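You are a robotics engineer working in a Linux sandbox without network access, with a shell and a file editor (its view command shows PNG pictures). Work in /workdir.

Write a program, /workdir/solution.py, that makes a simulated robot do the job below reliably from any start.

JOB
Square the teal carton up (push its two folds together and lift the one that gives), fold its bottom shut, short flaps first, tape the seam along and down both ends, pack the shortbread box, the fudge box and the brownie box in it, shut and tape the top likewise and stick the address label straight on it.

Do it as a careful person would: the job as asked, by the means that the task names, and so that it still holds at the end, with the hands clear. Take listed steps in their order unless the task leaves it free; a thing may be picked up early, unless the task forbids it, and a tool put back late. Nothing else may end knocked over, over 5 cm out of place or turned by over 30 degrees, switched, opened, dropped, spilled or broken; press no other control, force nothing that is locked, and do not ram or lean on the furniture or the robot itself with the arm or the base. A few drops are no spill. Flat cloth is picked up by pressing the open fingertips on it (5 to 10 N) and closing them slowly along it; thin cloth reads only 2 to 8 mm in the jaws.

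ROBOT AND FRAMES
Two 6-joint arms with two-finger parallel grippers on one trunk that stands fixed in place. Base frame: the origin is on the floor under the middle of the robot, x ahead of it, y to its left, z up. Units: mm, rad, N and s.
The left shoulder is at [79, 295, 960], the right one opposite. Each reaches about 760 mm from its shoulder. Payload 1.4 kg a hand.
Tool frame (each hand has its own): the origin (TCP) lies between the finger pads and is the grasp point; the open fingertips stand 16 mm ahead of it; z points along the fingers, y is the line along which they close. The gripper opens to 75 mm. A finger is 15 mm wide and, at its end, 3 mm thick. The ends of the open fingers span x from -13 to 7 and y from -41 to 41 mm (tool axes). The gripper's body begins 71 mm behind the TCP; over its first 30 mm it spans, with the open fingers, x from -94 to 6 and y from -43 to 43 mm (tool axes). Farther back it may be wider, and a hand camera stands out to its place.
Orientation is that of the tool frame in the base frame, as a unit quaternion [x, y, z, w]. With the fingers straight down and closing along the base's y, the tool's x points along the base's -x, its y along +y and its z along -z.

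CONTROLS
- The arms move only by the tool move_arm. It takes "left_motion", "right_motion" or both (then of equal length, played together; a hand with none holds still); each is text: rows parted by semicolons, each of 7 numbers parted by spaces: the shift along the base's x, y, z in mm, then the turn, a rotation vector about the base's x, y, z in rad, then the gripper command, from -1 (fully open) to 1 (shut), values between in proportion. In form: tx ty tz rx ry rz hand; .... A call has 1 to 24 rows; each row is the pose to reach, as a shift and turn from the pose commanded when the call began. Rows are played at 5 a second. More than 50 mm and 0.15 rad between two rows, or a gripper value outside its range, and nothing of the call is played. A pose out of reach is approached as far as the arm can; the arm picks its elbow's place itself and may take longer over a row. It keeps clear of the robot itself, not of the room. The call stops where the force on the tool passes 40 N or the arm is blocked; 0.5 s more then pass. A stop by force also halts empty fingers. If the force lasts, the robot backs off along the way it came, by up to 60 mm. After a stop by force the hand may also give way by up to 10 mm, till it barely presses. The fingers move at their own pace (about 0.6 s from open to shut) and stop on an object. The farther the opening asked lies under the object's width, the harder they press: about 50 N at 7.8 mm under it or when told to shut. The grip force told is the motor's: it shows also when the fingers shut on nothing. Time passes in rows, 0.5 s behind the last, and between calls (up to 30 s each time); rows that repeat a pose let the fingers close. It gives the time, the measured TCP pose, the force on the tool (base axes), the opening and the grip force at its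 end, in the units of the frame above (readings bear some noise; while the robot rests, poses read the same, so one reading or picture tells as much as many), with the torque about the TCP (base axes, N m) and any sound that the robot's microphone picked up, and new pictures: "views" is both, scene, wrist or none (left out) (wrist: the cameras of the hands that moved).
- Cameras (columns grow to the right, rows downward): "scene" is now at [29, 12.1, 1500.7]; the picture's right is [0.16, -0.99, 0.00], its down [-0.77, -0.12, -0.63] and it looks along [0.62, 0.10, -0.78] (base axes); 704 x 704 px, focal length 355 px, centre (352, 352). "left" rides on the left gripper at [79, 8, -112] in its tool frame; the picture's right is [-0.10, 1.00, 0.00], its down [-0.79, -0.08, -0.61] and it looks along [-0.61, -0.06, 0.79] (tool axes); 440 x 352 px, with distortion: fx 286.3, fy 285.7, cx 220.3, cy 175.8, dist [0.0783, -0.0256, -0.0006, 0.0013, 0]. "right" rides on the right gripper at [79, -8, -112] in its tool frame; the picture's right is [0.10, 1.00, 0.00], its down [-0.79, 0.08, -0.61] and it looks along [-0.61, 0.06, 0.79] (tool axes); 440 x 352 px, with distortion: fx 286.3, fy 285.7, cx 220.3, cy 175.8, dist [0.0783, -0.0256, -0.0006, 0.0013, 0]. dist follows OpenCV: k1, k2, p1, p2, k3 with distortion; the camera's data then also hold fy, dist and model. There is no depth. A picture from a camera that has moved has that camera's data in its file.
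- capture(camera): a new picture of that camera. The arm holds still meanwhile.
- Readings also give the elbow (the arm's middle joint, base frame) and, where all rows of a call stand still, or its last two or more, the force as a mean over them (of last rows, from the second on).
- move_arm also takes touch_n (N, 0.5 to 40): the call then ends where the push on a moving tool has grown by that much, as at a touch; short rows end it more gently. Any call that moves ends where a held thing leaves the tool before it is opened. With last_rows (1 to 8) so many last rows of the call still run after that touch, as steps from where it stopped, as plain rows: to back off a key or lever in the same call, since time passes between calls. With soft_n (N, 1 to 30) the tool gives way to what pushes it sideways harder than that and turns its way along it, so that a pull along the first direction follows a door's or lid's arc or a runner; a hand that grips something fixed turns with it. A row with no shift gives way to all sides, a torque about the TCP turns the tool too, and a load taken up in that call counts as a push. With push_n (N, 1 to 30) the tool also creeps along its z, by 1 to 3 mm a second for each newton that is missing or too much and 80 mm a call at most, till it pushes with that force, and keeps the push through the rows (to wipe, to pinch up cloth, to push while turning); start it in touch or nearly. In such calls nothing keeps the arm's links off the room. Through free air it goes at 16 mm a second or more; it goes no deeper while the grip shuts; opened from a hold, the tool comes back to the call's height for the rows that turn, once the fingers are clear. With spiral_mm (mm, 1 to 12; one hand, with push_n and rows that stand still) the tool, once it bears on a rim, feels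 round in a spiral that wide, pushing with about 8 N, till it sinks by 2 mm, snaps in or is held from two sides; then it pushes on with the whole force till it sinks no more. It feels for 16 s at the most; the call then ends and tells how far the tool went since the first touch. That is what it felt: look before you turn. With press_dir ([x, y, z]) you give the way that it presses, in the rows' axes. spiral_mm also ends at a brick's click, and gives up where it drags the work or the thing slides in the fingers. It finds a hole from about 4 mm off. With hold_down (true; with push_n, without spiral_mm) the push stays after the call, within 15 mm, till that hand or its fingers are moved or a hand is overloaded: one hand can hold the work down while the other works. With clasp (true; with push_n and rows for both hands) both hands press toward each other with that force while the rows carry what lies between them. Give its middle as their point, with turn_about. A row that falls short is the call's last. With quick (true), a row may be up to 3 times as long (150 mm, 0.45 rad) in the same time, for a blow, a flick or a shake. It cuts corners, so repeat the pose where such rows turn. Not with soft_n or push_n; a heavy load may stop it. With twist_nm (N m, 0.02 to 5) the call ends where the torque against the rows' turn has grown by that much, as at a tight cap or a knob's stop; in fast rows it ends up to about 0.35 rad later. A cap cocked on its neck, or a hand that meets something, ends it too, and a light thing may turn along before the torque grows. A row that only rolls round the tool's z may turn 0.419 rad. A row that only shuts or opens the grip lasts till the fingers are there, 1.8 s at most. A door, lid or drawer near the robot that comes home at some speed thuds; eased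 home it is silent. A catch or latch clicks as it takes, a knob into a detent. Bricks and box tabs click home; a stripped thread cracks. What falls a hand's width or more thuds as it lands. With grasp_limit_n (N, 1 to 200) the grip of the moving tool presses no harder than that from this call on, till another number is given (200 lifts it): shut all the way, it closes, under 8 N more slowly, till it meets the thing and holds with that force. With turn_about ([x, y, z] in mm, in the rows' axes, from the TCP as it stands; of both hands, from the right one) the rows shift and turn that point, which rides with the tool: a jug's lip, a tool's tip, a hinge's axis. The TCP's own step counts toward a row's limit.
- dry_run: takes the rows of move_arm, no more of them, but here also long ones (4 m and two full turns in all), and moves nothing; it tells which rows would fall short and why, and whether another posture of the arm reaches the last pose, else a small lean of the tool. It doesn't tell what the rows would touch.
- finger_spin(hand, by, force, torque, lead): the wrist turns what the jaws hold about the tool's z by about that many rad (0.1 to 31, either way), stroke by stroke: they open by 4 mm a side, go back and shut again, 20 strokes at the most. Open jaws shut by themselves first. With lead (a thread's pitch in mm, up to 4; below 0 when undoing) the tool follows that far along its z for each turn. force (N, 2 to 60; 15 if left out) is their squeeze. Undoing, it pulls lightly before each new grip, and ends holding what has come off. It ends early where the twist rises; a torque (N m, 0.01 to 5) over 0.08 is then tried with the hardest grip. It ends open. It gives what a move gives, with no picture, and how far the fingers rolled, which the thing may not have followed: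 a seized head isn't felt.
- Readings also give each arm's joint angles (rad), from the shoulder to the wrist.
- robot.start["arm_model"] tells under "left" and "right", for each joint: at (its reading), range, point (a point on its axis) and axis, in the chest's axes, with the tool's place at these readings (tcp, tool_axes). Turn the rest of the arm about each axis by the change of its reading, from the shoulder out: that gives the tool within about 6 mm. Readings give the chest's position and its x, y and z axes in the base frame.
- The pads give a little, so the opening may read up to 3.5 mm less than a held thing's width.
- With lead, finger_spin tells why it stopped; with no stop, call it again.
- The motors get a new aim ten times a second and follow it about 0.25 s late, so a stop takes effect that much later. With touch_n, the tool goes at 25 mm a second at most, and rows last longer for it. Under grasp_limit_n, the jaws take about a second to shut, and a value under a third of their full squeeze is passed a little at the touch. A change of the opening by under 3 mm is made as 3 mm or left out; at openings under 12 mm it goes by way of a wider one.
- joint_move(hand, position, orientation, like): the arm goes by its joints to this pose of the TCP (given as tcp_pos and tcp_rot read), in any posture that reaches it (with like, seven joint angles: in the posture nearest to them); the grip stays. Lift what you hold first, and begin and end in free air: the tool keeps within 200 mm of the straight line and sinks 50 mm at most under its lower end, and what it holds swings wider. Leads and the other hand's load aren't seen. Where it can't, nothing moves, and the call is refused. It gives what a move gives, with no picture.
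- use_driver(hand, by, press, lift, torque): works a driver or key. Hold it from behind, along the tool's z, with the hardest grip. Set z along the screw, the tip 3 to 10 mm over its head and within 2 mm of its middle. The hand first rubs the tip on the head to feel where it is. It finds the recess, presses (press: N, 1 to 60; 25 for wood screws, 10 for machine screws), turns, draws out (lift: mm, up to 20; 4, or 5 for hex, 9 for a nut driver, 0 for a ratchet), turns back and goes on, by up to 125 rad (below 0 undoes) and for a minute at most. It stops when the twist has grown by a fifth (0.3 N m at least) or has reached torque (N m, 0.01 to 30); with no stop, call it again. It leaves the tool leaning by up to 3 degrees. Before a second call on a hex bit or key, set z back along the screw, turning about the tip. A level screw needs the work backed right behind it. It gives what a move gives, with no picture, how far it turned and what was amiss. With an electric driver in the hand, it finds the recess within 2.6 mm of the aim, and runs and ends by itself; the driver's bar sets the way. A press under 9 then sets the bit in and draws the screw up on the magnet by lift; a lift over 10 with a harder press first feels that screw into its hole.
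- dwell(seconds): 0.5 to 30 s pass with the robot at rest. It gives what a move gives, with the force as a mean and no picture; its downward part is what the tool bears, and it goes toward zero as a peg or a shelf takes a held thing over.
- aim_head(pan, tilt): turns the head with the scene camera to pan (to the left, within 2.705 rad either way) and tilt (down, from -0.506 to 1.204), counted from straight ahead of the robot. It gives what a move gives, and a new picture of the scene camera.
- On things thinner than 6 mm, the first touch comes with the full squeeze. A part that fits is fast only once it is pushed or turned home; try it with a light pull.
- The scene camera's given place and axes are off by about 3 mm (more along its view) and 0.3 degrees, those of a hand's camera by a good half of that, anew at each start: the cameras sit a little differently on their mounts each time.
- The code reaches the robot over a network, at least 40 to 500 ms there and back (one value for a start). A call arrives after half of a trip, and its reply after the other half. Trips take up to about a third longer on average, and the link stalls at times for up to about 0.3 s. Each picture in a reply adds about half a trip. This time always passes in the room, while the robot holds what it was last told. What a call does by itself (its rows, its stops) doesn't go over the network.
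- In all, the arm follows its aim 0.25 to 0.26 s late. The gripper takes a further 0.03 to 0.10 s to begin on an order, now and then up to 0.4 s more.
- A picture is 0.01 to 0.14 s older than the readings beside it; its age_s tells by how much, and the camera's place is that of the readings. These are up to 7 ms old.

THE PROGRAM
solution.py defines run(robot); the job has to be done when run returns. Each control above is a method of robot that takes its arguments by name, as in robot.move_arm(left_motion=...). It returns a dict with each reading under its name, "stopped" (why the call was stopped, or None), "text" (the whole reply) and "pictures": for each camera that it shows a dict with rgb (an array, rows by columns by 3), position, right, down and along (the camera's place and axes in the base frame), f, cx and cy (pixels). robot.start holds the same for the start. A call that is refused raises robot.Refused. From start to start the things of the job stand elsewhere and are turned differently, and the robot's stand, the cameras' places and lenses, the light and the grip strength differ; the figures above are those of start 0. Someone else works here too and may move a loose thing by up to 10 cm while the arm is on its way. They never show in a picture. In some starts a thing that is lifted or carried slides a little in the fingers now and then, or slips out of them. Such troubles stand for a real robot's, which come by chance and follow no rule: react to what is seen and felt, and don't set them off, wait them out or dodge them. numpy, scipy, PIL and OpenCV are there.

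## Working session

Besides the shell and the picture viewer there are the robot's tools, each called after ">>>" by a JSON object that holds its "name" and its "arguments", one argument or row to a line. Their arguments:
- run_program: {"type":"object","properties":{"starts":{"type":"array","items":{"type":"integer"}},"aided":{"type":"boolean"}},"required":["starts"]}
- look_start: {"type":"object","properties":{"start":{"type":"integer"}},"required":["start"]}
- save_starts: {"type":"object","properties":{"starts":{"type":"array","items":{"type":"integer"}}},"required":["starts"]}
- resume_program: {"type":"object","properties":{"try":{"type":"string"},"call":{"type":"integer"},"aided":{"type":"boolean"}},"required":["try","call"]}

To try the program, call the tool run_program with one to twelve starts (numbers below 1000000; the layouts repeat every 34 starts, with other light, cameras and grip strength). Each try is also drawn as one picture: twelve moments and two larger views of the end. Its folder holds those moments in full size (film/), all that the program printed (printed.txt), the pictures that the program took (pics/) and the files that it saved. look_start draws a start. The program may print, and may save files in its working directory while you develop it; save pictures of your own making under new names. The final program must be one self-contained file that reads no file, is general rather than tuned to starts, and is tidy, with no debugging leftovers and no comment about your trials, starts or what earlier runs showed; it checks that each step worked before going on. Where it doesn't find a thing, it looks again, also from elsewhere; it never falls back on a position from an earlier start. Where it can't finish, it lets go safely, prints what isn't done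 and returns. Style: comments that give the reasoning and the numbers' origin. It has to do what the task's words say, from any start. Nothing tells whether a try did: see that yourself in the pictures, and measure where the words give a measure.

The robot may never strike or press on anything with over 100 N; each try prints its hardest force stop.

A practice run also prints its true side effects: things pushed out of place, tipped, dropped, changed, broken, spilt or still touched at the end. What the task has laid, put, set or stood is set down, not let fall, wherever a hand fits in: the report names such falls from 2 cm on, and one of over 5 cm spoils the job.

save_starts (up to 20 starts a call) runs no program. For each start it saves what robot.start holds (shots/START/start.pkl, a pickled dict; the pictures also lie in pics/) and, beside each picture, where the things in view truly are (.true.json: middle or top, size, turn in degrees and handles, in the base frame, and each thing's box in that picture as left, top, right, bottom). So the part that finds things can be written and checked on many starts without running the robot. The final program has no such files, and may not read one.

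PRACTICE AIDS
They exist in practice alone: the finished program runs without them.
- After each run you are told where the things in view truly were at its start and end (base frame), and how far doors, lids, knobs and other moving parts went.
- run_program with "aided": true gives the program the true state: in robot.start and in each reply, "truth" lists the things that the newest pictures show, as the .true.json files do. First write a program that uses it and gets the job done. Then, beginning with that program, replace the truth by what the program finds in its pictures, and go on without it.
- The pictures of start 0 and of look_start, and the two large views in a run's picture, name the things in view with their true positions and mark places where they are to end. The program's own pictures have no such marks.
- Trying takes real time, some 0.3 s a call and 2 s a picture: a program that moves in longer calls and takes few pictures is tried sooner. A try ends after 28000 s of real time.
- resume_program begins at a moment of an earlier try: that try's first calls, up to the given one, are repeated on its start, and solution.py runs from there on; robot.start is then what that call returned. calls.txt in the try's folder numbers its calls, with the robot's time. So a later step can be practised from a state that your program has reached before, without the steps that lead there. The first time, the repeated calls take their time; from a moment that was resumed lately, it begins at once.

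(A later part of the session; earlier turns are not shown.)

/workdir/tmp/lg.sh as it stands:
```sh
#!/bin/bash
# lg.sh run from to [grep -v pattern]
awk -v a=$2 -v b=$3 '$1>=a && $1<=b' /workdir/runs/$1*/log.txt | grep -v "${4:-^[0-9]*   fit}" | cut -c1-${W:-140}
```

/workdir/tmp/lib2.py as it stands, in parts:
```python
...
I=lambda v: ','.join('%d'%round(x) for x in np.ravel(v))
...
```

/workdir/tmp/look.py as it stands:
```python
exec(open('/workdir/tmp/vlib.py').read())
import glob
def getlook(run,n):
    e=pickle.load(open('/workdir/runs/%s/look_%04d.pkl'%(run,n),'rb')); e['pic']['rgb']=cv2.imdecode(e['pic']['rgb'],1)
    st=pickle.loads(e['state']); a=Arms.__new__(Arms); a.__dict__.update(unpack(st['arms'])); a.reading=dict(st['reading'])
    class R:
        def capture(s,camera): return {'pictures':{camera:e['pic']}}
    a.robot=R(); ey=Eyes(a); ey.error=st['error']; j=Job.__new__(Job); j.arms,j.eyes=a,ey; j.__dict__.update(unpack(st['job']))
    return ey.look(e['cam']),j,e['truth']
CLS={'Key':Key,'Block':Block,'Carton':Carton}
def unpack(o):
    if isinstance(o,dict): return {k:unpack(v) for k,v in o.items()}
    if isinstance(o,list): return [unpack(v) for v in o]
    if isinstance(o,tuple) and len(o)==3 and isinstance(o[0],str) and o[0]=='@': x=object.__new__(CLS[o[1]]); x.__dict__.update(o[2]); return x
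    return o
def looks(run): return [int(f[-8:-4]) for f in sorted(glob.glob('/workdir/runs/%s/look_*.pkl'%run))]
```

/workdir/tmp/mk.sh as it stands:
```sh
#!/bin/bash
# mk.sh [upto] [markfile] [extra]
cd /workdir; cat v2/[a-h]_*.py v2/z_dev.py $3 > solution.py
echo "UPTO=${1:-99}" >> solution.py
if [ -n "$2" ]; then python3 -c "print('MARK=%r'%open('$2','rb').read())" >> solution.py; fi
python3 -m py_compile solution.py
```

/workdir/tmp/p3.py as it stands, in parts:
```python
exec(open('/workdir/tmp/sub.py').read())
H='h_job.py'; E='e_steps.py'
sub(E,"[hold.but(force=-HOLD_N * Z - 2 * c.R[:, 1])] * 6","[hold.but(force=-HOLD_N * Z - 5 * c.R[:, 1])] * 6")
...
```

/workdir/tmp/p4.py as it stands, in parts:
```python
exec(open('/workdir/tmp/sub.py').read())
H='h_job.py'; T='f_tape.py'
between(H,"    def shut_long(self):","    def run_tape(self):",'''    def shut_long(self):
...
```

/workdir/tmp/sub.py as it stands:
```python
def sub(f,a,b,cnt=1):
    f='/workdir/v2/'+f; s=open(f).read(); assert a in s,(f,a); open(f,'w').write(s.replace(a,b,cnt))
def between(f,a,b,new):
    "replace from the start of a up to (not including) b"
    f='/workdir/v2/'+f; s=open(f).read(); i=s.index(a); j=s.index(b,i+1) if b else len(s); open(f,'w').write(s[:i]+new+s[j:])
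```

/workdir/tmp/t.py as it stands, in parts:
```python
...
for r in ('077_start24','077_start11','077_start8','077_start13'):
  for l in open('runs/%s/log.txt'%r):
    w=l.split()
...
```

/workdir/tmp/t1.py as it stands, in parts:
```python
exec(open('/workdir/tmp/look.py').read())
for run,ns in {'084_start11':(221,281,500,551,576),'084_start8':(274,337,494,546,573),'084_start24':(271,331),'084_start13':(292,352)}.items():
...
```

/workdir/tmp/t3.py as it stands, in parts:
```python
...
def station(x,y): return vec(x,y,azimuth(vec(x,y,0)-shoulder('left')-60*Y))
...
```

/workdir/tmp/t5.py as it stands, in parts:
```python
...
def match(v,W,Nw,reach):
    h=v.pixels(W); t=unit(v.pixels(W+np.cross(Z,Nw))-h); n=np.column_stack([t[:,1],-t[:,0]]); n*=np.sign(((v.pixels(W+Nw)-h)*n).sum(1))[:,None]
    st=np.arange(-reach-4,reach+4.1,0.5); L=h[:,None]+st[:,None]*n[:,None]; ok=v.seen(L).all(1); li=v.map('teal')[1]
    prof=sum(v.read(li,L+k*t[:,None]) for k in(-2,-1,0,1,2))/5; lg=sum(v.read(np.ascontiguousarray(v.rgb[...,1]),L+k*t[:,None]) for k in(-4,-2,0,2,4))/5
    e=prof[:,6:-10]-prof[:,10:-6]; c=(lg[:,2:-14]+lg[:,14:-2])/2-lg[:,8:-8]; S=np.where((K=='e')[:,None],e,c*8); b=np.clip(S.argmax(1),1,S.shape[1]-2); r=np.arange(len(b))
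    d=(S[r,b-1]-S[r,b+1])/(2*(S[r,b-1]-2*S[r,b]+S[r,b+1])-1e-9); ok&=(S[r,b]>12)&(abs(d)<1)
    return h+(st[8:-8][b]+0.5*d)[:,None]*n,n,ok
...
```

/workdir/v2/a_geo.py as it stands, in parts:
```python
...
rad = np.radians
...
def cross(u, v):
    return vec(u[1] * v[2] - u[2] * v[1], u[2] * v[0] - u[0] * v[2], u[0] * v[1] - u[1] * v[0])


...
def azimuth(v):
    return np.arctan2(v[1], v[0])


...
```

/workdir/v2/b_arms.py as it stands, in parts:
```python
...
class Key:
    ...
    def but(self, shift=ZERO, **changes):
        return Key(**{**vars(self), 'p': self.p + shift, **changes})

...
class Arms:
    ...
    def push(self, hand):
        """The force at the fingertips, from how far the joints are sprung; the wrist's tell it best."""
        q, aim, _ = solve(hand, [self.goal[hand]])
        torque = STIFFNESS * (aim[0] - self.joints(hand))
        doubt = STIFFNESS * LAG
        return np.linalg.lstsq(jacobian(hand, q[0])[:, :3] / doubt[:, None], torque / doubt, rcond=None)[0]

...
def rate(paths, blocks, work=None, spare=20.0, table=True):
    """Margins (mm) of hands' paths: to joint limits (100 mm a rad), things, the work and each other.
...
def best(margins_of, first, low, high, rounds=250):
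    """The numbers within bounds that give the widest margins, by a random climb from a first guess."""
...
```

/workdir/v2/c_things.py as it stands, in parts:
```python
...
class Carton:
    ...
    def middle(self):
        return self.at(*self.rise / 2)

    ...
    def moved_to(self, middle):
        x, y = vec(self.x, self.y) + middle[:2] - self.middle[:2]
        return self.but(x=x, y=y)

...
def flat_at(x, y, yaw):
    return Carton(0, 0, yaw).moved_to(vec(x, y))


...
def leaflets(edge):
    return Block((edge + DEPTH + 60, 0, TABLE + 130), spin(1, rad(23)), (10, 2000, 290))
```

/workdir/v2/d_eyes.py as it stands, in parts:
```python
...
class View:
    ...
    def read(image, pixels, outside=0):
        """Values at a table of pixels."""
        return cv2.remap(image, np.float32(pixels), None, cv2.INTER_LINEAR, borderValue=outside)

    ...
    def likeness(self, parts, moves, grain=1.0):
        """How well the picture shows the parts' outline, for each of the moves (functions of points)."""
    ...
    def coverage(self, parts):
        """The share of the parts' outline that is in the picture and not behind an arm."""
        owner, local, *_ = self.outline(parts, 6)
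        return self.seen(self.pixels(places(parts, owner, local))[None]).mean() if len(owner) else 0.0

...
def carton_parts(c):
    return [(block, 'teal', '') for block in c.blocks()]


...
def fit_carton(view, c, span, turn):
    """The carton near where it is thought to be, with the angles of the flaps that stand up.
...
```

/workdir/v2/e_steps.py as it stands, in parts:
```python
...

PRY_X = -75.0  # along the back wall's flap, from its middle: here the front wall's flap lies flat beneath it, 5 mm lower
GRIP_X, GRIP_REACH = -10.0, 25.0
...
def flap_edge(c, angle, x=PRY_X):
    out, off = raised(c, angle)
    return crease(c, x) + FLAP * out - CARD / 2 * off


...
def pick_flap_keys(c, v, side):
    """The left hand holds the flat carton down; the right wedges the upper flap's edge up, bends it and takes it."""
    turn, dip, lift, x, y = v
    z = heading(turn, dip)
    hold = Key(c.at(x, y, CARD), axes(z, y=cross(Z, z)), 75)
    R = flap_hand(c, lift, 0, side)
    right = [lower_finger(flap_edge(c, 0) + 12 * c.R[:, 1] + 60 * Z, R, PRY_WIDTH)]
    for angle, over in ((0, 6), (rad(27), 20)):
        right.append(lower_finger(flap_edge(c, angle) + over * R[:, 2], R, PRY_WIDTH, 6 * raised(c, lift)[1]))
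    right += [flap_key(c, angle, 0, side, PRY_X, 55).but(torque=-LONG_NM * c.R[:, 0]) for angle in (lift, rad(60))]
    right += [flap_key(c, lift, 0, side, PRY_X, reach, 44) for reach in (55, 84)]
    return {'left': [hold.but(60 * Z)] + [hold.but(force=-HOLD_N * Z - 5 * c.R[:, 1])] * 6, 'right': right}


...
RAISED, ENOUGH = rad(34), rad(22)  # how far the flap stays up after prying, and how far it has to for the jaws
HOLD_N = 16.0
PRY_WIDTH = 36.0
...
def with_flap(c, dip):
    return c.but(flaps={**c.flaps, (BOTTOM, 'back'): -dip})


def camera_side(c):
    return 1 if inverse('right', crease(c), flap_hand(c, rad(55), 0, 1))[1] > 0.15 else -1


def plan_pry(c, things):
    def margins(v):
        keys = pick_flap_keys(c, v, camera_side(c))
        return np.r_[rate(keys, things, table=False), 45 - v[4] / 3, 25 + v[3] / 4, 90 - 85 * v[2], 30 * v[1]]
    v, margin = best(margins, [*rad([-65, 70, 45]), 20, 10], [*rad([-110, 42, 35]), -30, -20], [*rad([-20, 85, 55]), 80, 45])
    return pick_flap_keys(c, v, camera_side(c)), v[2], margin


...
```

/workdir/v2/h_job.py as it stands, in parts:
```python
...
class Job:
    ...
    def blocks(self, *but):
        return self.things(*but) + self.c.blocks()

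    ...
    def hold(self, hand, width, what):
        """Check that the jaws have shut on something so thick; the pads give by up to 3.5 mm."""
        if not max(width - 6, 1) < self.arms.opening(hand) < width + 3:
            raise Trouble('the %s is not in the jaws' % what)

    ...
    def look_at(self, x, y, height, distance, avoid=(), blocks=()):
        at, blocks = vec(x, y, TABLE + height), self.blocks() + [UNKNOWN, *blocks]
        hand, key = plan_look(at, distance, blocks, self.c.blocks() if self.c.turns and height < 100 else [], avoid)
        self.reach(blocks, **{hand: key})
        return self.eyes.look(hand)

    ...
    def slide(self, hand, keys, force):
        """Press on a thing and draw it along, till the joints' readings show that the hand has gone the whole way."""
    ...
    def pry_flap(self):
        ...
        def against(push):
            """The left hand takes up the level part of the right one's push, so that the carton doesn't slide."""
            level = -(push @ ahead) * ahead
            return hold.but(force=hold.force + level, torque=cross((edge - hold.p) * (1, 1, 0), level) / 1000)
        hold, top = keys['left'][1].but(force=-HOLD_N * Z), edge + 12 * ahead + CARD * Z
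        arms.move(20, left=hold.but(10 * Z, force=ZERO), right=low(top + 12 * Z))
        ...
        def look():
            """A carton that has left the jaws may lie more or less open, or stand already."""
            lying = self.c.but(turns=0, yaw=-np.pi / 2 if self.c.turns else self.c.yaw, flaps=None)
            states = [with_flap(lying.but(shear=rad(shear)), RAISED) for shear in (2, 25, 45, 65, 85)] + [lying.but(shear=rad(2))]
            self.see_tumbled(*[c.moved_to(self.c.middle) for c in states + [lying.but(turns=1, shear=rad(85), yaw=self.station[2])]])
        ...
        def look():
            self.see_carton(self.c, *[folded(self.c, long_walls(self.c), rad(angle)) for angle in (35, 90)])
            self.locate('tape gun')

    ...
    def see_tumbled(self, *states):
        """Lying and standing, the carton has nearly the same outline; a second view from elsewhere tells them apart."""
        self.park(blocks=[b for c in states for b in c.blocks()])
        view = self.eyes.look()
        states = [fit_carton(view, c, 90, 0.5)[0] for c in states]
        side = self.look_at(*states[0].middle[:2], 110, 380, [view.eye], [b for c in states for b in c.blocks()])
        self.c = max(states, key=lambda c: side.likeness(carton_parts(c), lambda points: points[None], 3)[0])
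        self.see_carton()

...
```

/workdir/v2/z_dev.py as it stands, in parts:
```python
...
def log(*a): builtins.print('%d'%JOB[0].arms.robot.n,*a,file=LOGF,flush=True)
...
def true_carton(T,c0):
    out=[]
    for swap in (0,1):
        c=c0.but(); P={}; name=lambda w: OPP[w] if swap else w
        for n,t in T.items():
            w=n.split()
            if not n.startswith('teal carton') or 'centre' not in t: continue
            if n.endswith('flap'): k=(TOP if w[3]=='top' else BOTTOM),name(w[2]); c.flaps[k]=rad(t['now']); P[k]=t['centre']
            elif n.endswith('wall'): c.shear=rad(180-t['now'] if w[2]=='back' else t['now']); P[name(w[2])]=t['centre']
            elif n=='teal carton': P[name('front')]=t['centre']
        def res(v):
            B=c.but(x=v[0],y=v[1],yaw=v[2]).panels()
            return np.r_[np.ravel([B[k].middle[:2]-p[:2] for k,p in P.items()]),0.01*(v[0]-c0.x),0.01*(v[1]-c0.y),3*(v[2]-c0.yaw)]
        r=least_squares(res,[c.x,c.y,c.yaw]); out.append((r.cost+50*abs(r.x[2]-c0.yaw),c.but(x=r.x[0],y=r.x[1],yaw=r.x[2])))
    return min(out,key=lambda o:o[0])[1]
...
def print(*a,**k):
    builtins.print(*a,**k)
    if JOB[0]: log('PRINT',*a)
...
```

```bash
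cd /workdir; cat > tmp/tb.py <<'E'
exec(open('/workdir/tmp/look.py').read())
import re,sys
for run in '081_start11 081_start24 084_start11 084_start13 084_start24 084_start8 090_start24 086_start1 086_start13 086_start5 089_start1'.split():
    L=open('runs/%s/log.txt'%run).read().splitlines(); ns=looks(run)
    seen=[]
    for l in L:
        m=re.match(r'(\d+)   carton 90 .* t(\d) s',l)
        if m and int(m[1]) not in seen: seen.append(int(m[1]))
    for n in seen:
        try:
            v,j,T=getlook(run,n); side,_,_=getlook(run,ns[ns.index(n)+1])
        except Exception as e: print(run,n,'err',e); continue
        t=j.c.turns
        if t==0:
            lying=j.c.but(flaps=None); states=[with_flap(lying.but(shear=rad(s)),RAISED) for s in (2,25,45,65,85)]+[lying.but(shear=rad(2)),lying.but(turns=1,shear=rad(85),yaw=j.station[2])]
        else: states=[j.c.but(turns=k) for k in ((1,2) if t<3 and any(l.startswith('%d   carton 90'%n) and ' t1 ' in l for l in L) else (2,3))]
        out=[]
        for c in states:
            c,s=fit_carton(v,c.moved_to(j.c.middle),90,0.5)
            c2,s2=fit_carton(side,c,12,0.05)
            out.append('t%d s%d %.2f lk %.2f sh %.2f cov %.2f'%(c.turns,np.degrees(c.shear),s,side.likeness(carton_parts(c),lambda p:p[None],3)[0],s2,side.coverage(carton_parts(c))))
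        print(run,n,' | '.join(out), 'Z',T.get('teal carton',{}).get('centre'),flush=True)
E
OMP_NUM_THREADS=1 python3 tmp/tb.py
```

```text
081_start11 273 t1 s90 0.85 lk 0.36 sh 0.29 cov 0.56 | t2 s89 0.94 lk 0.62 sh 0.94 cov 0.49 Z [515.0, -50.0, 742.0]
081_start11 289 t2 s90 0.47 lk 0.42 sh 0.65 cov 0.70 | t3 s90 0.91 lk 0.48 sh 0.99 cov 0.64 Z [401.0, -134.0, 792.0]
081_start24 265 t1 s90 0.47 lk 0.24 sh 0.26 cov 0.74 | t2 s89 0.70 lk 0.41 sh 0.80 cov 0.70 Z [495.0, -103.0, 742.0]
081_start24 279 t2 s89 0.75 lk 0.68 sh 0.82 cov 0.58 | t3 s89 0.70 lk 0.25 sh 0.58 cov 0.52 Z None
081_start24 293 t2 s89 0.84 lk 0.50 sh 0.76 cov 0.49 | t3 s89 0.58 lk 0.30 sh 0.46 cov 0.53 Z [543.0, -117.0, 742.0]
081_start24 307 t2 s89 0.91 lk 0.58 sh 0.98 cov 0.43 | t3 s89 0.67 lk 0.28 sh 0.76 cov 0.53 Z [571.0, -108.0, 742.0]
084_start11 293 t1 s85 0.62 lk 0.44 sh 0.34 cov 0.61 | t2 s85 0.69 lk 0.58 sh 0.67 cov 0.48 Z [491.0, -92.0, 742.0]
084_start11 310 t2 s85 0.44 lk 0.40 sh 0.48 cov 0.72 | t3 s85 0.56 lk 0.52 sh 0.98 cov 0.64 Z [408.0, -169.0, 792.0]
084_start13 364 t1 s83 0.42 lk 0.07 sh 0.27 cov 0.76 | t2 s83 0.66 lk 0.50 sh 0.64 cov 0.73 Z [467.0, -119.0, 742.0]
084_start13 381 t2 s83 0.31 lk 0.01 sh 0.05 cov 0.55 | t3 s83 0.31 lk 0.03 sh 0.19 cov 0.55 Z [427.0, -23.0, 867.0]
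084_start24 343 t1 s83 0.55 lk 0.32 sh 0.44 cov 0.57 | t2 s83 0.65 lk 0.53 sh 0.76 cov 0.49 Z [476.0, -90.0, 742.0]
084_start24 360 t2 s83 0.51 lk 0.57 sh 0.22 cov 0.72 | t3 s83 0.48 lk 0.57 sh 0.90 cov 0.60 Z [409.0, -164.0, 792.0]
084_start8 348 t1 s85 0.59 lk 0.41 sh 0.35 cov 0.62 | t2 s85 0.72 lk 0.56 sh 0.77 cov 0.50 Z [505.0, -88.0, 742.0]
084_start8 365 t2 s85 0.48 lk 0.45 sh 0.36 cov 0.67 | t3 s85 0.64 lk 0.65 sh 0.97 cov 0.61 Z [428.0, -176.0, 792.0]
090_start24 303 t1 s89 0.61 lk 0.36 sh 0.38 cov 0.55 | t2 s89 0.76 lk 0.51 sh 0.95 cov 0.48 Z [481.0, -87.0, 742.0]
090_start24 319 t2 s89 0.38 lk 0.53 sh 0.42 cov 0.66 | t3 s89 0.72 lk 0.44 sh 0.97 cov 0.65 Z [418.0, -173.0, 792.0]
090_start24 326 t2 s89 0.38 lk 0.54 sh 0.42 cov 0.65 | t3 s89 0.71 lk 0.44 sh 0.98 cov 0.62 Z [418.0, -173.0, 792.0]
086_start1 146 t0 s1 0.77 lk 0.67 sh 0.86 cov 0.46 | t0 s1 0.77 lk 0.67 sh 0.86 cov 0.46 | t0 s44 0.31 lk 0.29 sh 0.33 cov 0.62 | t0 s68 0.37 lk 0.17 sh 0.21 cov 0.81 | t0 s82 0.29 lk 0.12 sh 0.17 cov 0.82 | t0 s1 0.85 lk 0.74 sh 0.79 cov 0.46 | t1 s86 0.26 lk 0.18 sh 0.12 cov 0.67 Z [463.0, -127.0, 742.0]
086_start13 204 t1 s83 0.35 lk 0.22 sh 0.82 cov 0.71 | t2 s89 0.25 lk 0.04 sh 0.10 cov 0.68 Z [536.0, -94.0, 866.0]
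086_start5 159 t0 s1 0.79 lk 0.71 sh 0.84 cov 0.46 | t0 s25 0.32 lk 0.27 sh 0.26 cov 0.56 | t0 s43 0.32 lk 0.30 sh 0.31 cov 0.63 | t0 s70 0.38 lk 0.22 sh 0.17 cov 0.79 | t0 s89 0.17 lk 0.09 sh 0.05 cov 0.50 | t0 s1 0.97 lk 0.74 sh 1.00 cov 0.47 | t1 s86 0.29 lk 0.17 sh 0.09 cov 0.65 Z [489.0, -133.0, 742.0]
089_start1 147 t0 s1 0.84 lk 0.70 sh 0.86 cov 0.49 | t0 s1 0.87 lk 0.70 sh 0.87 cov 0.49 | t0 s44 0.33 lk 0.38 sh 0.41 cov 0.62 | t0 s69 0.39 lk 0.18 sh 0.21 cov 0.83 | t0 s71 0.39 lk 0.20 sh 0.19 cov 0.81 | t0 s1 1.00 lk 0.73 sh 1.00 cov 0.48 | t1 s91 0.32 lk 0.08 sh 0.18 cov 0.67 Z None
089_start1 185 t0 s1 0.85 lk 0.65 sh 0.83 cov 0.44 | t0 s1 0.85 lk 0.65 sh 0.83 cov 0.44 | t0 s46 0.35 lk 0.20 sh 0.31 cov 0.59 | t0 s71 0.40 lk 0.22 sh 0.21 cov 0.82 | t0 s81 0.34 lk 0.16 sh 0.19 cov 0.83 | t0 s1 0.99 lk 0.65 sh 1.00 cov 0.45 | t1 s86 0.27 lk 0.18 sh 0.09 cov 0.70 Z None
089_start1 208 t0 s1 0.85 lk 0.66 sh 0.81 cov 0.48 | t0 s1 0.84 lk 0.66 sh 0.81 cov 0.49 | t0 s45 0.34 lk 0.32 sh 0.33 cov 0.62 | t0 s71 0.40 lk 0.20 sh 0.19 cov 0.81 | t0 s72 0.38 lk 0.23 sh 0.21 cov 0.79 | t0 s1 0.99 lk 0.69 sh 1.00 cov 0.46 | t1 s91 0.27 lk 0.12 sh 0.12 cov 0.73 Z None
```

```bash
cd /workdir; python3 - <<'E'
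exec(open('tmp/sub.py').read())
sub('h_job.py','''        states = [fit_carton(view, c, 90, 0.5)[0] for c in states]
        side = self.look_at(*states[0].middle[:2], 110, 380, [view.eye], [b for c in states for b in c.blocks()])
        self.c = max(states, key=lambda c: side.likeness(carton_parts(c), lambda points: points[None], 3)[0])
''','''        fits = sorted([fit_carton(view, c, 90, 0.5) for c in states], key=lambda fitted: -fitted[1])[:3]
        side = self.look_at(*fits[0][0].middle[:2], 110, 380, [view.eye], [b for c, _ in fits for b in c.blocks()])
        self.c = max(fits, key=lambda fitted: fitted[1] + fit_carton(side, fitted[0], 12, 0.05)[1])[0]
''')
E
W=175 tmp/lg.sh 089_start1 0 146 XXX; sed -n 1,75p v2/c_things.py
```

```text
116 ===== 2 square the carton up 308.7
116 SWING
116 PRY_FLAP
116    plan_pry 28,36,12,22,26,65,24,44,18,15,25
118       left goal 452,-103,807 miss 2,-2,3 -1,-1,0 F 0,0,0 w 74.8
118       right goal 367,-222,820 miss 1,0,-2 0,0,0 F 0,0,0 w 36.0
119         true etc:820,-231,873/-89 backb:393,-294,751/0 backt:569,-265,751/0 fronb:369,-146,742/0 front:544,-117,742/0
120   carton 12 1.00 466,-206 y-81 t0 s2 f0,0,0,0 true 469,-206 y-81 t0 s2 f0,0,0,0
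121       left goal 452,-103,757 miss -1,0,-1 0,0,0 F 0,0,0 w 74.8
121       right goal 367,-222,776 miss -1,2,0 0,0,0 F 0,0,0 w 36.0
122         true etc:820,-231,873/-89 backb:393,-294,751/0 backt:569,-265,751/0 fronb:369,-146,742/0 front:544,-117,742/0
123       left goal 452,-103,747 miss -5,1,3 1,0,-1 F -2,0,-16 w 74.5
123       right goal 367,-222,761 miss -1,1,3 0,0,0 F 0,0,-2 w 36.0
124         true etc:820,-231,873/-89 backb:393,-294,751/0 backt:569,-265,751/0 fronb:369,-146,742/0 front:544,-117,742/0
125       right goal 343,-226,755 miss -2,-1,0 0,0,0 F 0,0,0 w 36.0
126         true etc:820,-231,873/-89 backb:393,-294,751/0 backt:569,-265,751/0 fronb:369,-146,742/0 front:544,-117,742/0
127       right goal 363,-223,755 miss -7,-1,0 -1,1,0 F 0,0,0 w 36.0
128         true etc:820,-231,873/-89 backb:393,-294,751/0 backt:569,-265,751/0 fronb:369,-146,742/0 front:544,-117,742/0
129       right goal 356,-224,758 miss 1,0,1 0,0,0 F 2,0,1 w 36.2
130         true etc:820,-231,873/-89 backb:393,-294,752/-1 backt:569,-265,751/0 fronb:369,-146,742/0 front:544,-117,742/0
131       left goal 452,-103,747 miss -7,2,2 1,1,-1 F -3,-1,-16 w 74.5
131       right goal 360,-224,756 miss -1,-2,2 0,-1,0 F 3,1,3 w 36.5
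132         true etc:820,-231,873/-89 backb:393,-294,752/-1 backt:569,-265,751/0 fronb:369,-146,742/0 front:545,-118,742/0
133       left goal 452,-103,747 miss -7,2,2 0,1,-1 F -5,-1,-16 w 74.8
133       right goal 360,-224,756 miss 1,-2,2 0,-1,0 F 5,1,4 w 36.5
134         true etc:820,-231,873/-89 backb:394,-294,752/-1 backt:569,-265,751/0 fronb:369,-146,742/0 front:545,-118,742/0
135       left goal 452,-103,747 miss -8,0,3 0,1,-1 F -6,-1,-16 w 74.8
135       right goal 361,-223,758 miss 2,-3,5 0,-1,0 F 6,1,5 w 36.8
136         true etc:820,-231,873/-89 backb:395,-295,754/-4 backt:570,-265,751/0 fronb:370,-147,742/0 front:545,-117,742/0
137       left goal 452,-103,747 miss -8,0,2 0,0,-2 F -7,-1,-16 w 74.2
137       right goal 362,-223,763 miss 5,-4,8 -1,-2,-1 F 7,1,6 w 36.8
138         true etc:820,-231,873/-89 backb:401,-296,758/-10 backt:575,-263,751/0 fronb:372,-149,742/0 front:547,-116,742/0
139    ! stopped in row 2 (left hand): the arm was blocked (hand on something outside); the commanded pose is now the measured one
139 PRINT trying again: stopped in row 2 (left hand): the arm was blocked (hand on something outside); the commanded pose is now the measured one
139 LET_GO
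140       left goal 461,-83,809 miss -11,12,-13 3,3,0 F 0,0,0 w 74.8
141         true backb:418,-298,754/-4 backt:589,-249,751/0 fronb:377,-154,742/0 front:548,-105,742/0
142       right goal 345,-234,832 miss 7,5,7 1,-2,1 F 0,0,0 w 60.9
143         true backb:418,-298,754/-4 backt:589,-249,751/0 fronb:377,-154,742/0 front:548,-105,742/0
145       left goal 187,583,1025 miss -10,5,-5 -3,-2,1 F 0,0,0 w 0.0
145       right goal 187,-583,1025 miss 9,4,8 -1,2,-1 F 0,0,0 w 0.0
146         true


# ------------------------------------------------------------------ things

LONG, SHORT, CARD, FLAP = 210.0, 150.0, 3.5, 76.0  # the carton's inside, its card and its flaps
RIM = {'long': 50.5, 'short': 47.0}  # the flaps' creases, from the middle of the walls
WALLS = ('front', 'left', 'back', 'right')
BOTTOM, TOP = -1, 1
BOXES = {'shortbread box': (120, 50, 38), 'fudge box': (90, 48, 32), 'brownie box': (75, 52, 36)}
GUN_WEIGHT, GUN_CENTRE = 4.6, vec(-135, 45, 0)


class Carton:
    """The carton as twelve panels.

    Its own axes are x along the front wall, y toward its top and z toward the back wall; the origin
    is the middle of the front wall's inner face. shear is the angle between front and left wall (near
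    zero when flat), flaps[end, wall] how far a flap is folded in. It rests on the table after so many
    quarter turns about x: lying, bottom up, lying on its back wall, upright.
    """

    def __init__(self, x, y, yaw, turns=0, shear=rad(2), flaps=None):
        self.x, self.y, self.yaw, self.turns, self.shear = x, y, yaw, turns, shear
        self.flaps = dict(flaps or {(end, wall): 0.0 for end in (BOTTOM, TOP) for wall in WALLS})

    def but(self, **changes):
        return Carton(**{**vars(self), **changes})

    @property
    def R(self):
        return spin(2, self.yaw) @ spin(0, -self.turns * np.pi / 2)

    @property
    def origin(self):
        height = (CARD, RIM['long'] + FLAP, CARD + SHORT * np.sin(self.shear), RIM['long'] + CARD / 2)[self.turns]
        return vec(self.x, self.y, TABLE + height)

    @property
    def rise(self):
        """From the front wall to the back wall, in the carton's own axes."""
        return SHORT * vec(np.cos(self.shear), 0, np.sin(self.shear))

    @property
    def middle(self):
        return self.at(*self.rise / 2)

    def at(self, *local):
        return self.origin + self.R @ vec(local)

    def moved_to(self, middle):
        x, y = vec(self.x, self.y) + middle[:2] - self.middle[:2]
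        return self.but(x=x, y=y)

    def own_panels(self):
        up = self.rise / SHORT
        side = cross(up, Y)
        walls = {'front': (ZERO, -Z), 'back': (self.rise, Z),
                 'left': (self.rise / 2 - LONG / 2 * X, side), 'right': (self.rise / 2 + LONG / 2 * X, -side)}
        panels = {}
        for wall, (inner, out) in walls.items():
            width, rim = (LONG, RIM['long']) if wall in ('front', 'back') else (SHORT, RIM['short'])
            middle = inner + out * CARD / 2
            panels[wall] = Block(middle, axes(out, y=Y), (width + CARD, 2 * rim, CARD))
            for end in (BOTTOM, TOP):
                c, s = np.cos(self.flaps[end, wall]), np.sin(self.flaps[end, wall])
                along = end * c * Y - s * out
                R = axes(c * out + end * s * Y, y=along)
                panels[end, wall] = Block(middle + end * rim * Y + along * FLAP / 2, R, (width - 6, FLAP, CARD))
        return panels

    def panels(self):
        origin, R = self.origin, self.R
        return {name: b.placed(origin, R) for name, b in self.own_panels().items()}

    def blocks(self):
```

```bash
cd /workdir; sed -n 175,340p v2/b_arms.py; grep -h "plan_pry" runs/08[4-9]*/log.txt; cat tmp/sweep.py | head -60
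```

```text
BODY = [Block((0, 0, 1200), np.eye(3), (110, 110, 700)), Block((0, 0, 849), np.eye(3), (340, 960, 30))] + [
    Block(shoulder(hand), np.eye(3), (120, 110, 200)) for hand in HANDS]


def clearance(balls, blocks, spare=0.0):
    """Least gap between the arm and the blocks, sparing the first mm of the fingers."""
    keep = BEHIND >= spare
    gaps = [(b.distance(balls[..., keep, :]) - RADII[keep]).min() for b in blocks]
    # A sheet of card may pass between the balls: then there are some close to both of its faces.
    for sheet in (b for b, gap in zip(blocks, gaps[:]) if b.size[2] < 5 and gap < 16):
        local = (balls - sheet.middle) @ sheet.R
        inset = (sheet.size[:2] / 2 - abs(local[..., :2])).min(-1)
        gaps.append(-np.minimum(*[np.where(abs(local[..., 2] - side) < 9, inset, -99).max(-1) for side in (-9, 9)]).max())
    return min(gaps, default=99.0)


def rate(paths, blocks, work=None, spare=20.0, table=True):
    """Margins (mm) of hands' paths: to joint limits (100 mm a rad), things, the work and each other.

    work(i) gives the blocks that are being handled, as they stand at key i.
    """
    margins, aimed = [], []
    for hand, keys in paths.items():
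        q, aim, room = solve(hand, keys)
        width = vec([k.width for k in keys])
        balls = arm_balls(hand, q, width)
        margins += [100 * room.min(), clearance(balls, blocks + BODY)]
        if table:
            margins.append((balls[..., 2] - RADII - TABLE)[:, BEHIND >= spare].min() + 10)
        if work:
            margins.append(min(clearance(b, work(i), spare) for i, b in enumerate(balls)) + 10)
        # The robot keeps its arms apart by their commanded poses, not by the true ones.
        aimed.append((balls, balls if aim is q else arm_balls(hand, aim, width)))
        # It takes an arm for blocked that stays some 120 mm behind its command.
        margins.append(125 - norm(aimed[-1][1] - balls)[:, 0].max())
    if len(aimed) == 2:
        margins.append(min(arm_gap(a, b) for a, b in zip(*aimed)) - 15)
    return vec(margins)


def merit(margins):
    """A soft minimum, so that every narrow margin counts and none beyond some 40 mm does."""
    return -8 * np.logaddexp.reduce(-np.append(margins, 45) / 8)


def best(margins_of, first, low, high, rounds=250):
    """The numbers within bounds that give the widest margins, by a random climb from a first guess."""
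    rng = np.random.default_rng(0)
    low, high = vec(low), vec(high)
    x = np.clip(vec(first), low, high)
    top = merit(margins_of(x))
    for i in range(rounds):
        if top > 33:
            break
        width = (high - low) * 0.35 * 0.15 ** (i / rounds) * (rng.random(len(x)) < max(0.4, 1.5 / len(x)))
        trial = np.clip(x + width * rng.standard_normal(len(x)), low, high)
        value = merit(margins_of(trial)) if width.any() else top
        if value > top:
            x, top = trial, value
    return x, margins_of(x)


def best_of(margins_of, choices, rounds=80, tried=3):
    """The best of several ways, each given as (way, first guess, low, high); the most promising are refined."""
    choices = sorted(choices, key=lambda choice: -merit(margins_of(choice[0], vec(choice[1]))))
    found = []
    for way, *bounds in choices[:tried]:
        found.append((way, *best(lambda v: margins_of(way, v), *bounds, rounds)))
        if merit(found[-1][2]) > 25:
            break
    return max(found, key=lambda plan: merit(plan[2]))


def route(hand, start, goal, blocks, held=None, other=None):
    """Joint angles along a clear way from one key to another, or None.

    held are balls (tool axes: x, y, z, radius) of what the hand carries, other the balls of the other arm.
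    """
    (q0, q1), _, _ = solve(hand, [start, goal])
    radii = RADII if held is None else np.r_[RADII, held[:, 3]]

    def gaps(q):
        balls = arm_balls(hand, q, np.full(len(q), max(start.width, goal.width)))
        if held is not None:
            p, R = forward(hand, q)
            balls = np.concatenate([balls, p[:, None] + held[:, :3] @ R.transpose(0, 2, 1)], 1)
        d = [balls[..., 2] - TABLE] + [b.distance(balls) for b in blocks + BODY]
        if other is not None:
            d.append((cdist(balls.reshape(-1, 3), other) - RADII).min(1).reshape(len(q), -1) - 15)
        return (np.min(d, 0) - radii).min(1), balls

    def through(vias):
        stops = [q0] + vias + [q1]
        counts = [2 + int(abs((b - a) * (550, 550, 400, 300, 250, 200)).max() / 25) for a, b in zip(stops, stops[1:])]
        q = np.vstack([q0] + [np.linspace(a, b, n)[1:] for a, b, n in zip(stops, stops[1:], counts)])
        gap, balls = gaps(q)
        gone = np.r_[0, np.cumsum(norm(np.diff(balls, axis=0)).max(1))]
        # Near its two ends the way may be as narrow as they are.
        spare = gap - np.minimum(30, np.minimum(gap[0] + 0.15 * gone, gap[-1] + 0.15 * (gone[-1] - gone)) - 3)
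        return spare.min(), q, gone, vias, spare.argmin(), np.searchsorted(np.cumsum(vec(counts) - 1), spare.argmin())

    def near(key, shift):
        q, room = inverse(hand, key.p + shift, key.R)
        return [q] if room > 0.03 else []

    def varied(q, spread, lift):
        q = q + rng.normal(0, spread, 6) - rng.uniform(0, lift) * vec(0, 1, 0, 0, 0, 0)
        return np.clip(q, np.maximum(RANGE[:, 0] + 0.1, (-9, -9, 0.6, -9, -9, -9)), RANGE[:, 1] - 0.1)

    rng = np.random.default_rng(1)
    tries = [[]] + [near(start, h * Z) + near(goal, h * Z) for h in (60, 130)]
    tries += [near(start, -h * start.R[:, 2]) + near(goal, -h * goal.R[:, 2]) for h in (50, 100)]
    found = None
    for i in range(400):
        if i < len(tries):
            vias = tries[i]
        elif i < 70:
            ends = [near(k, rng.normal(0, 35, 3) + rng.uniform(0, 90) * Z - rng.uniform(0, 70) * k.R[:, 2]) for k in (start, goal)]
            vias = ends[0] + [varied((q0 + q1) / 2, 0.25, 0.6)] * (rng.random() < 0.6) + ends[1]
        else:  # the best way so far is bent where it is narrowest
            _, q, _, vias, narrowest, leg = found
            size = rng.uniform(0.03, 0.25)
            vias = vias[:leg] + [varied(q[narrowest], size, size)] + vias[leg:]
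            if len(vias) > 1 and rng.random() < len(vias) / 6:
                del vias[rng.choice([k for k in (leg - 1, leg + 1) if 0 <= k < len(vias)])]
        way = through(vias)
        if found is None or way[0] > found[0]:
            found = way
        if found[0] >= -i / 40:
            break
    return found[1:3] if found[0] > -14 else None


def travel(arms, blocks, held=None, step=42.0, **goals):
    """Take hands through free air to their goals: together where they keep apart, else one by one."""
    held = held or {}

    def balls(hand, key):
        return arm_balls(hand, solve(hand, [key])[0], vec([key.width]))[0]

    def keys(hand, way, count=None):
        q, gone = way
        count = count or 1 + int(gone[-1] / step)
        parts = np.arange(1, count + 1) / count
        p, R = forward(hand, np.column_stack([np.interp(parts * gone[-1], gone, j) for j in q.T]))
        return [arms.goal[hand].towards(goals[hand], f).but(p=a, R=b) for f, a, b in zip(parts, p, R)]

    if len(goals) == 2:
        ways = {h: route(h, arms.goal[h], goals[h], blocks, held.get(h)) for h in HANDS}
        if all(ways.values()) and not held:
            count = 1 + int(max(w[1][-1] for w in ways.values()) / step)
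            paths = {h: keys(h, ways[h], count) for h in HANDS}
            gap = [arm_gap(*([balls(h, paths[h][i])] for h in HANDS)) for i in range(count)]
            if min(gap) > min(40, gap[0] - 3, gap[-1] - 3):
                return arms.move(step=49, **paths)
    for order in (list(goals), list(goals)[::-1])[:len(goals)]:
        now, ways = dict(arms.goal), {}
        for hand in order:
            other = HANDS[hand == 'left']
            ways[hand] = route(hand, now[hand], goals[hand], blocks, held.get(hand), balls(other, now[other]))
            now[hand] = goals[hand]
        if all(ways.values()) and (len(goals) == 1 or arm_gap([balls(order[0], goals[order[0]])], [balls(order[1], arms.goal[order[1]])]) > 15):
            for hand in order:
                arms.move(step=49, **{hand: keys(hand, ways[hand])})
            return None
    raise Trouble('no clear way for the arm')
117    plan_pry 51,30,27,61,28,83,26,30,21,21,36
154    plan_pry 25,50,14,27,29,78,22,42,18,21,30
133    plan_pry 38,39,28,48,29,83,30,38,18,24,34
170    plan_pry 19,33,7,30,36,74,14,47,18,24,31
127    plan_pry 41,58,29,46,33,75,33,36,21,26,35
116    plan_pry 35,33,21,22,26,65,30,44,18,15,23
152    plan_pry 33,33,23,21,30,60,30,45,18,17,24
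163    plan_pry 27,61,17,23,23,76,21,41,18,15,28
110    plan_pry 31,39,25,39,19,85,27,39,19,15,34
120    plan_pry 36,43,23,42,30,81,27,41,18,25,34
132    plan_pry 41,51,37,75,26,89,29,37,24,23,28
118    plan_pry 31,30,8,19,18,71,13,49,18,15,33
141    plan_pry 35,36,18,23,29,65,25,49,18,18,22
165    plan_pry 22,45,10,22,35,60,17,45,18,22,33
116    plan_pry 35,33,21,22,26,65,30,44,18,15,23
116    plan_pry 28,36,12,22,26,65,24,44,18,15,25
155    plan_pry 32,34,15,21,30,59,26,46,18,17,25
216    plan_pry 30,33,20,21,34,58,28,45,18,19,27
"""planning-only run of the Job on the layouts: perfect arms, believed = true"""
import sys,traceback
exec(open('/workdir/tmp/lib2.py').read())
class Fake:
    def __init__(s,n):
        s.start=pickle.load(open(f'/workdir/shots/{n}/start.pkl','rb')); s.t=0
        s.P={h:(vec(s.start[h+'_tcp_pos']),Rotation.from_quat(s.start[h+'_tcp_rot']).as_matrix(),-1) for h in SIDE}
    def rep(s):
        r={'stopped':None,'text':'heard snap rip'}
        for h,(p,R,g) in s.P.items():
            q,_=inverse(h,p+16*R[:,2],R); k=SIDE[h]
            if s.arms and s.arms.pending.get(h) is not None: q=s.arms.pending[h]
            r.update({h+'_tcp_pos':p,h+'_tcp_rot':Rotation.from_matrix(R).as_quat(),h+'_grip_width':37.5*(1-g),h+'_joint angles':[-k*q[0],q[1],0,q[2],q[3],k*q[4]+np.pi/2,-k*q[5]]})
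        return r
    arms=None
    def move_arm(s,**kw):
        for h in SIDE:
            if h+'_motion' in kw:
                rows=kw[h+'_motion'].split(';'); v=vec([float(x) for x in rows[-1].split()]); p,R,g=s.P[h]; s.P[h]=(p+v[:3],from_vector(v[3:6])@R,v[6])
        s.t+=0.8+len(rows)/5
        return s.rep()
    def __getattr__(s,k): return lambda **kw:s.rep()
_play=Arms.play
def play(s,rows,o): s.pending={**getattr(s,'pending',{}),**{h:solve(h,[r[-1][3]])[0][0] for h,r in rows.items()}}; s.robot.arms=s; _play(s,rows,o)
Arms.play=play
LOG=[]
def spy(name,pick):
    f=globals()[name]
    def g(*a,**k):
        r=f(*a,**k); m=pick(r,a)
        if m is not None: LOG.append((name[5:9],m))
        return r
    globals()[name]=g
mn=lambda m:int(np.min(m))
spy('plan_pry',lambda r,a:mn(r[2])); spy('plan_swing',lambda r,a:mn(r[2])); spy('plan_bend',lambda r,a:mn(r[2])); spy('plan_short',lambda r,a:mn(r[1])); spy('plan_lay_down',lambda r,a:mn(r[1])); spy('plan_upright',lambda r,a:r[0][0]+str(mn(r[2]))+' '+I(r[3]*(1,57,100))); spy('plan_steady',lambda r,a:mn(r[1]))
spy('plan_rake',lambda r,a:'%d,%d'%(mn(r[2]),57*r[1][0])); spy('plan_pack',lambda r,a:mn(r[2])); spy('plan_press',lambda r,a:mn(r[2])); spy('plan_label',lambda r,a:mn(r[2])); spy('plan_pivot',lambda r,a:mn(r[1]))
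spy('plan_relay',lambda r,a:r and '%s%s>%s:%d'%(a[1][0],r[1][0].upper(),I(r[4].middle[:2]),r[0]))
class Dry(Job):
    def setup(s,n):
        C,B=layout(n); T=LAY[n]; s.edge=T['swirl lollipop']['centre'][0]-158; s.c=C; yn=T['swirl lollipop']['centre'][1]-463; yn=yn-60*(yn%50!=45)
        s.true={k:vec(*B[k].middle[:2],azimuth(B[k].R[:,0])) for k in BOXES}; t=T['address label']; s.true['label']=vec(*t['centre'][:2],rad(t['yaw']+90))
        rng=np.random.default_rng(n); s.true['tape gun']=vec(s.edge+220,min(yn-373+rng.uniform(-15,15),C.y-365),rad(5+rng.uniform(-12,12))); s.places['tray']=vec(s.edge+220,yn+463,0); s.yn=yn
    def find_flat(s): travel(s.arms,[UNKNOWN],**REST)
    def calibrate(s,v,blocks,near):
        for h in HANDS:
            for k in calibration_keys(h,s.c,blocks,near) if FULL else []: s.reach(blocks,**{h:k})
    def locate(s,name):
        p=s.places.pop(name,None); p=s.true[name] if p is None else p
        s.park(blocks=[UNKNOWN])
        if FULL: s.look_at(*p[:2],LOOKS[name][2],200+1.2*LOOKS[name][3])
        s.places[name]=p
    def see_tumbled(s,*st):
        s.park(blocks=[b for c in st for b in c.blocks()]); s.look_at(*st[0].middle[:2],110,380,[vec(29,12,1500)],[b for c in st for b in c.blocks()]); s.c=st[1]; s.see_carton()
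    def look_again(s,*a): pass
    def carton_unmoved(s): pass
    def hold(s,*a): pass
    def see_label(s): s.see_carton(); return label_place(s.c)
    def see_carton(s,*st):
        st=st or [s.c]; s.park(blocks=[b for c in st for b in c.blocks()]); s.c=st[0]
    def pry_flap(s):
```

```bash
cd /workdir; cat tmp/lib2.py | head -20; cat > tmp/pr.py <<'E'
exec(open('/workdir/tmp/look.py').read())
for mid in ((470,-206),(470,-140),(450,-235),(475,-235)):
  c=with_flap(flat_at(*mid,-np.pi/2),0)
  for N in (16,10):
    HOLD_N=N
    for xx in (-20,20,50,75):
        def margins(v):
            keys = pick_flap_keys(c, (*v[:3],xx,v[3]), camera_side(c))
            return np.r_[rate(keys, [leaflets(290)], table=False)]
        v,m=best(margins,[*rad([-65,60,45]),0],[*rad([-110,25,35]),-30],[*rad([-10,85,55]),45])
        k=pick_flap_keys(c,(*v[:3],xx,v[3]),camera_side(c))
        print(mid,N,xx,I(np.degrees(v[:3])),int(v[3]),I(m),'hold',I(k['left'][1].p),'pry',I(flap_edge(c,0)),flush=True)
E
OMP_NUM_THREADS=1 python3 tmp/pr.py
```

```text
import pickle,numpy as np,glob,time
np.set_printoptions(precision=2,suppress=True,linewidth=170)
exec(''.join(open(f).read() for f in sorted(glob.glob('/workdir/v2/[a-h]_*.py'))))
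LAY=pickle.load(open('/workdir/tmp/layouts.pkl','rb'))
I=lambda v: ','.join('%d'%round(x) for x in np.ravel(v))
def layout(n):
    T=LAY[n]; t=T.get('teal carton')
    if t: c=np.array(t['centre'][:2]); yaw=t['yaw']
    else:
        k=[k for k in T if k.startswith('teal carton') and 'axis' in T[k] and 'flap' in k and ('front' in k or 'back' in k or 'left' in k)]
        t=T[k[0]]; ax=np.array(t['axis'][:2]); ax=ax if ax[1]<0 else -ax; yaw=np.degrees(np.arctan2(ax[1],ax[0])); a=ax/np.linalg.norm(ax); U=np.array([-a[1],a[0]])
        c=np.array(t['centre'][:2])-a*{'front':0,'back':150,'left':-30}[k[0].split()[2]]-U*(1 if 'top' in k[0] else -1)*(85 if 'left' in k[0] else 89)
    C=Carton(*c,rad(yaw)); B={}
    for k in('shortbread box','fudge box','brownie box'): t=T[k]; B[k]=Block(t['centre'],spin(2,rad(t['yaw'])),t['size'])
    t=T['address label']; R=spin(2,rad(t['yaw'])); B['feeder']=Block(vec(*t['centre'][:2],777)+R@vec(0,38,0),R,(120,118,75))
    g=T.get('red tape gun',{'centre':list(C.at(373,29,0)[:2])+[769],'yaw':yaw+95}); R=spin(2,rad(g['yaw'])); c=vec(g['centre'])
    B['roll']=Block(c+R@vec(28,12,0),R,(110,110,58)); B['handle']=Block(c+R@vec(-94,-17,0),R,(120,22,32)); B['nose']=Block(c+R@vec(110,-30,0),R,(90,60,58))
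    B['leaflet']=Block((max(C.x+314,B['brownie box'].middle[0]+110),C.y-25,873),np.eye(3),(60,400,266))
    return C,B
(470, -206) 16 -20 -110,25,55 -30 45,121,5,40,63,72,34 hold 440,-111,747 pry 344,-206,749
(470, -206) 16 20 -110,25,54 -19 47,130,-5,38,60,72,12 hold 450,-151,747 pry 344,-206,749
(470, -206) 16 50 -110,25,51 -19 25,133,-12,34,50,74,8 hold 451,-181,747 pry 344,-206,749
(470, -206) 16 75 -110,25,48 -14 -3,83,-17,31,42,75,12 hold 456,-206,747 pry 344,-206,749
(470, -206) 10 -20 -108,25,55 6 45,124,39,40,63,72,49 hold 477,-111,747 pry 344,-206,749
(470, -206) 10 20 -104,25,55 14 39,134,28,40,63,72,34 hold 484,-151,747 pry 344,-206,749
(470, -206) 10 50 -103,25,54 8 29,136,23,39,62,72,22 hold 478,-181,747 pry 344,-206,749
(470, -206) 10 75 -97,25,46 17 25,126,11,29,35,76,11 hold 487,-206,747 pry 344,-206,749
(470, -140) 16 -20 -110,25,55 -30 41,119,18,60,64,78,34 hold 440,-45,747 pry 344,-140,749
(470, -140) 16 20 -110,25,54 -4 42,124,7,59,62,78,23 hold 465,-85,747 pry 344,-140,749
(470, -140) 16 50 -110,25,51 -8 44,129,2,55,51,80,19 hold 462,-115,747 pry 344,-140,749
(470, -140) 16 75 -110,25,44 -17 46,129,-3,49,32,83,9 hold 452,-140,747 pry 344,-140,749
(470, -140) 10 -20 -106,25,55 32 41,93,45,60,64,78,65 hold 503,-45,747 pry 344,-140,749
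(470, -140) 10 20 -104,25,54 33 45,107,38,59,60,78,48 hold 504,-85,747 pry 344,-140,749
(470, -140) 10 50 -104,25,47 30 40,118,33,52,41,81,31 hold 500,-115,747 pry 344,-140,749
(470, -140) 10 75 -99,25,43 45 31,109,24,48,28,84,21 hold 515,-140,747 pry 344,-140,749
(450, -235) 16 -20 -110,25,55 -30 48,119,0,26,35,71,34 hold 420,-140,747 pry 324,-235,749
(450, -235) 16 20 -110,25,55 -24 51,127,-10,26,35,71,8 hold 425,-180,747 pry 324,-235,749
(450, -235) 16 50 -110,36,51 -24 1,111,-16,20,19,73,-2 hold 425,-210,747 pry 324,-235,749
(450, -235) 16 75 -110,31,48 -24 -11,75,-21,18,13,74,-3 hold 426,-235,747 pry 324,-235,749
(450, -235) 10 -20 -110,25,55 6 46,131,37,26,35,71,51 hold 457,-140,747 pry 324,-235,749
(450, -235) 10 20 -106,25,55 11 38,134,27,26,35,71,32 hold 461,-180,747 pry 324,-235,749
(450, -235) 10 50 -103,25,55 10 27,127,19,26,33,71,24 hold 460,-210,747 pry 324,-235,749
(450, -235) 10 75 -106,25,52 -16 22,116,19,22,24,72,0 hold 433,-235,747 pry 324,-235,749
(475, -235) 16 -20 -110,25,55 -30 47,126,-2,35,56,68,34 hold 445,-140,747 pry 348,-235,749
(475, -235) 16 20 -110,25,55 -25 28,135,-12,35,56,68,7 hold 449,-180,747 pry 348,-235,749
(475, -235) 16 50 -110,25,51 -21 -4,82,-18,29,41,70,5 hold 453,-210,747 pry 348,-235,749
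(475, -235) 16 75 -110,25,55 -30 -14,75,-23,35,56,68,-4 hold 445,-235,747 pry 348,-235,749
(475, -235) 10 -20 -106,25,55 2 45,132,32,35,56,68,43 hold 477,-140,747 pry 348,-235,749
(475, -235) 10 20 -103,25,55 4 30,136,23,35,56,68,25 hold 480,-180,747 pry 348,-235,749
(475, -235) 10 50 -99,25,50 2 22,123,14,27,38,70,18 hold 477,-210,747 pry 348,-235,749
(475, -235) 10 75 -101,25,48 -19 20,114,12,26,33,71,-3 hold 456,-235,747 pry 348,-235,749
```

```bash
cd /workdir; python3 - <<'E'
exec(open('tmp/sub.py').read())
sub('e_steps.py','PRY_X = -75.0','PRY_X = -80.0')
sub('e_steps.py','HOLD_N = 16.0','HOLD_N = 12.5')
sub('e_steps.py','-HOLD_N * Z - 5 * c.R[:, 1])','-HOLD_N * Z - 4 * c.R[:, 1])')
sub('e_steps.py','''        return np.r_[rate(keys, things, table=False), 45 - v[4] / 3, 25 + v[3] / 4, 90 - 85 * v[2], 30 * v[1]]
    v, margin = best(margins, [*rad([-65, 70, 45]), 20, 10], [*rad([-110, 42, 35]), -30, -20], [*rad([-20, 85, 55]), 80, 45])
''','''        # Held far to the side of the wedge the carton would turn, held far behind it, tip up.
        return np.r_[rate(keys, things, table=False), 15 + v[3] / 2, 20 - v[4] / 2, 90 - 85 * v[2]]
    v, margin = best(margins, [*rad([-100, 35, 45]), 20, -10], [*rad([-110, 27, 35]), -30, -30], [*rad([-40, 85, 55]), 25, 20])
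''')
sub('h_job.py','''            """The left hand takes up the level part of the right one's push, so that the carton doesn't slide."""
            level = -(push @ ahead) * ahead
            return hold.but(force=hold.force + level, torque=cross((edge - hold.p) * (1, 1, 0), level) / 1000)
''','''            """The left hand takes up what the table's friction doesn't of the right one's push."""
            return hold.but(force=hold.force - min(0.6 * push @ ahead, 4) * ahead)
''')
E
cat > tmp/pr.py <<'E'
exec(open('/workdir/tmp/look.py').read())
for mid,yaw in (((470,-206),-90),((470,-140),-90),((450,-235),-90),((475,-235),-80),((466,-206),-81),((475,-235),-98)):
    c=with_flap(flat_at(*mid,rad(yaw)),0)
    k,lift,m=plan_pry(c,[leaflets(290)]); h=k['left'][1]
    print(mid,yaw,int(np.degrees(lift)),I(m),'hold',I(h.p),I(np.degrees([azimuth(h.R[:,2]),np.arcsin(-h.R[2,2])])),'pry',I(flap_edge(c,0)),flush=True)
E
OMP_NUM_THREADS=1 python3 tmp/pr.py; cat tmp/x1.py; tmp/mk.sh 3 runs/086_start1/mark_2.pkl tmp/x1.py
```

```text
(470, -206) -90 44 32,134,23,29,32,78,20,19,23,24 hold 463,-139,747 -110,27 pry 344,-201,749
(470, -140) -90 43 46,123,31,50,30,84,23,28,20,25 hold 470,-90,747 -110,27 pry 344,-135,749
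(450, -235) -90 51 38,132,19,22,23,73,22,19,22,14 hold 446,-168,747 -110,27 pry 324,-230,749
(475, -235) -80 50 36,133,21,19,27,61,24,18,28,15 hold 447,-169,747 -110,27 pry 350,-252,749
(466, -206) -81 50 44,130,24,22,26,66,25,24,24,15 hold 450,-152,747 -110,27 pry 340,-221,749
(475, -235) -98 42 27,136,16,34,36,83,15,11,26,27 hold 475,-152,747 -107,27 pry 350,-212,749
def prelude(job): VERB[0]=2
```

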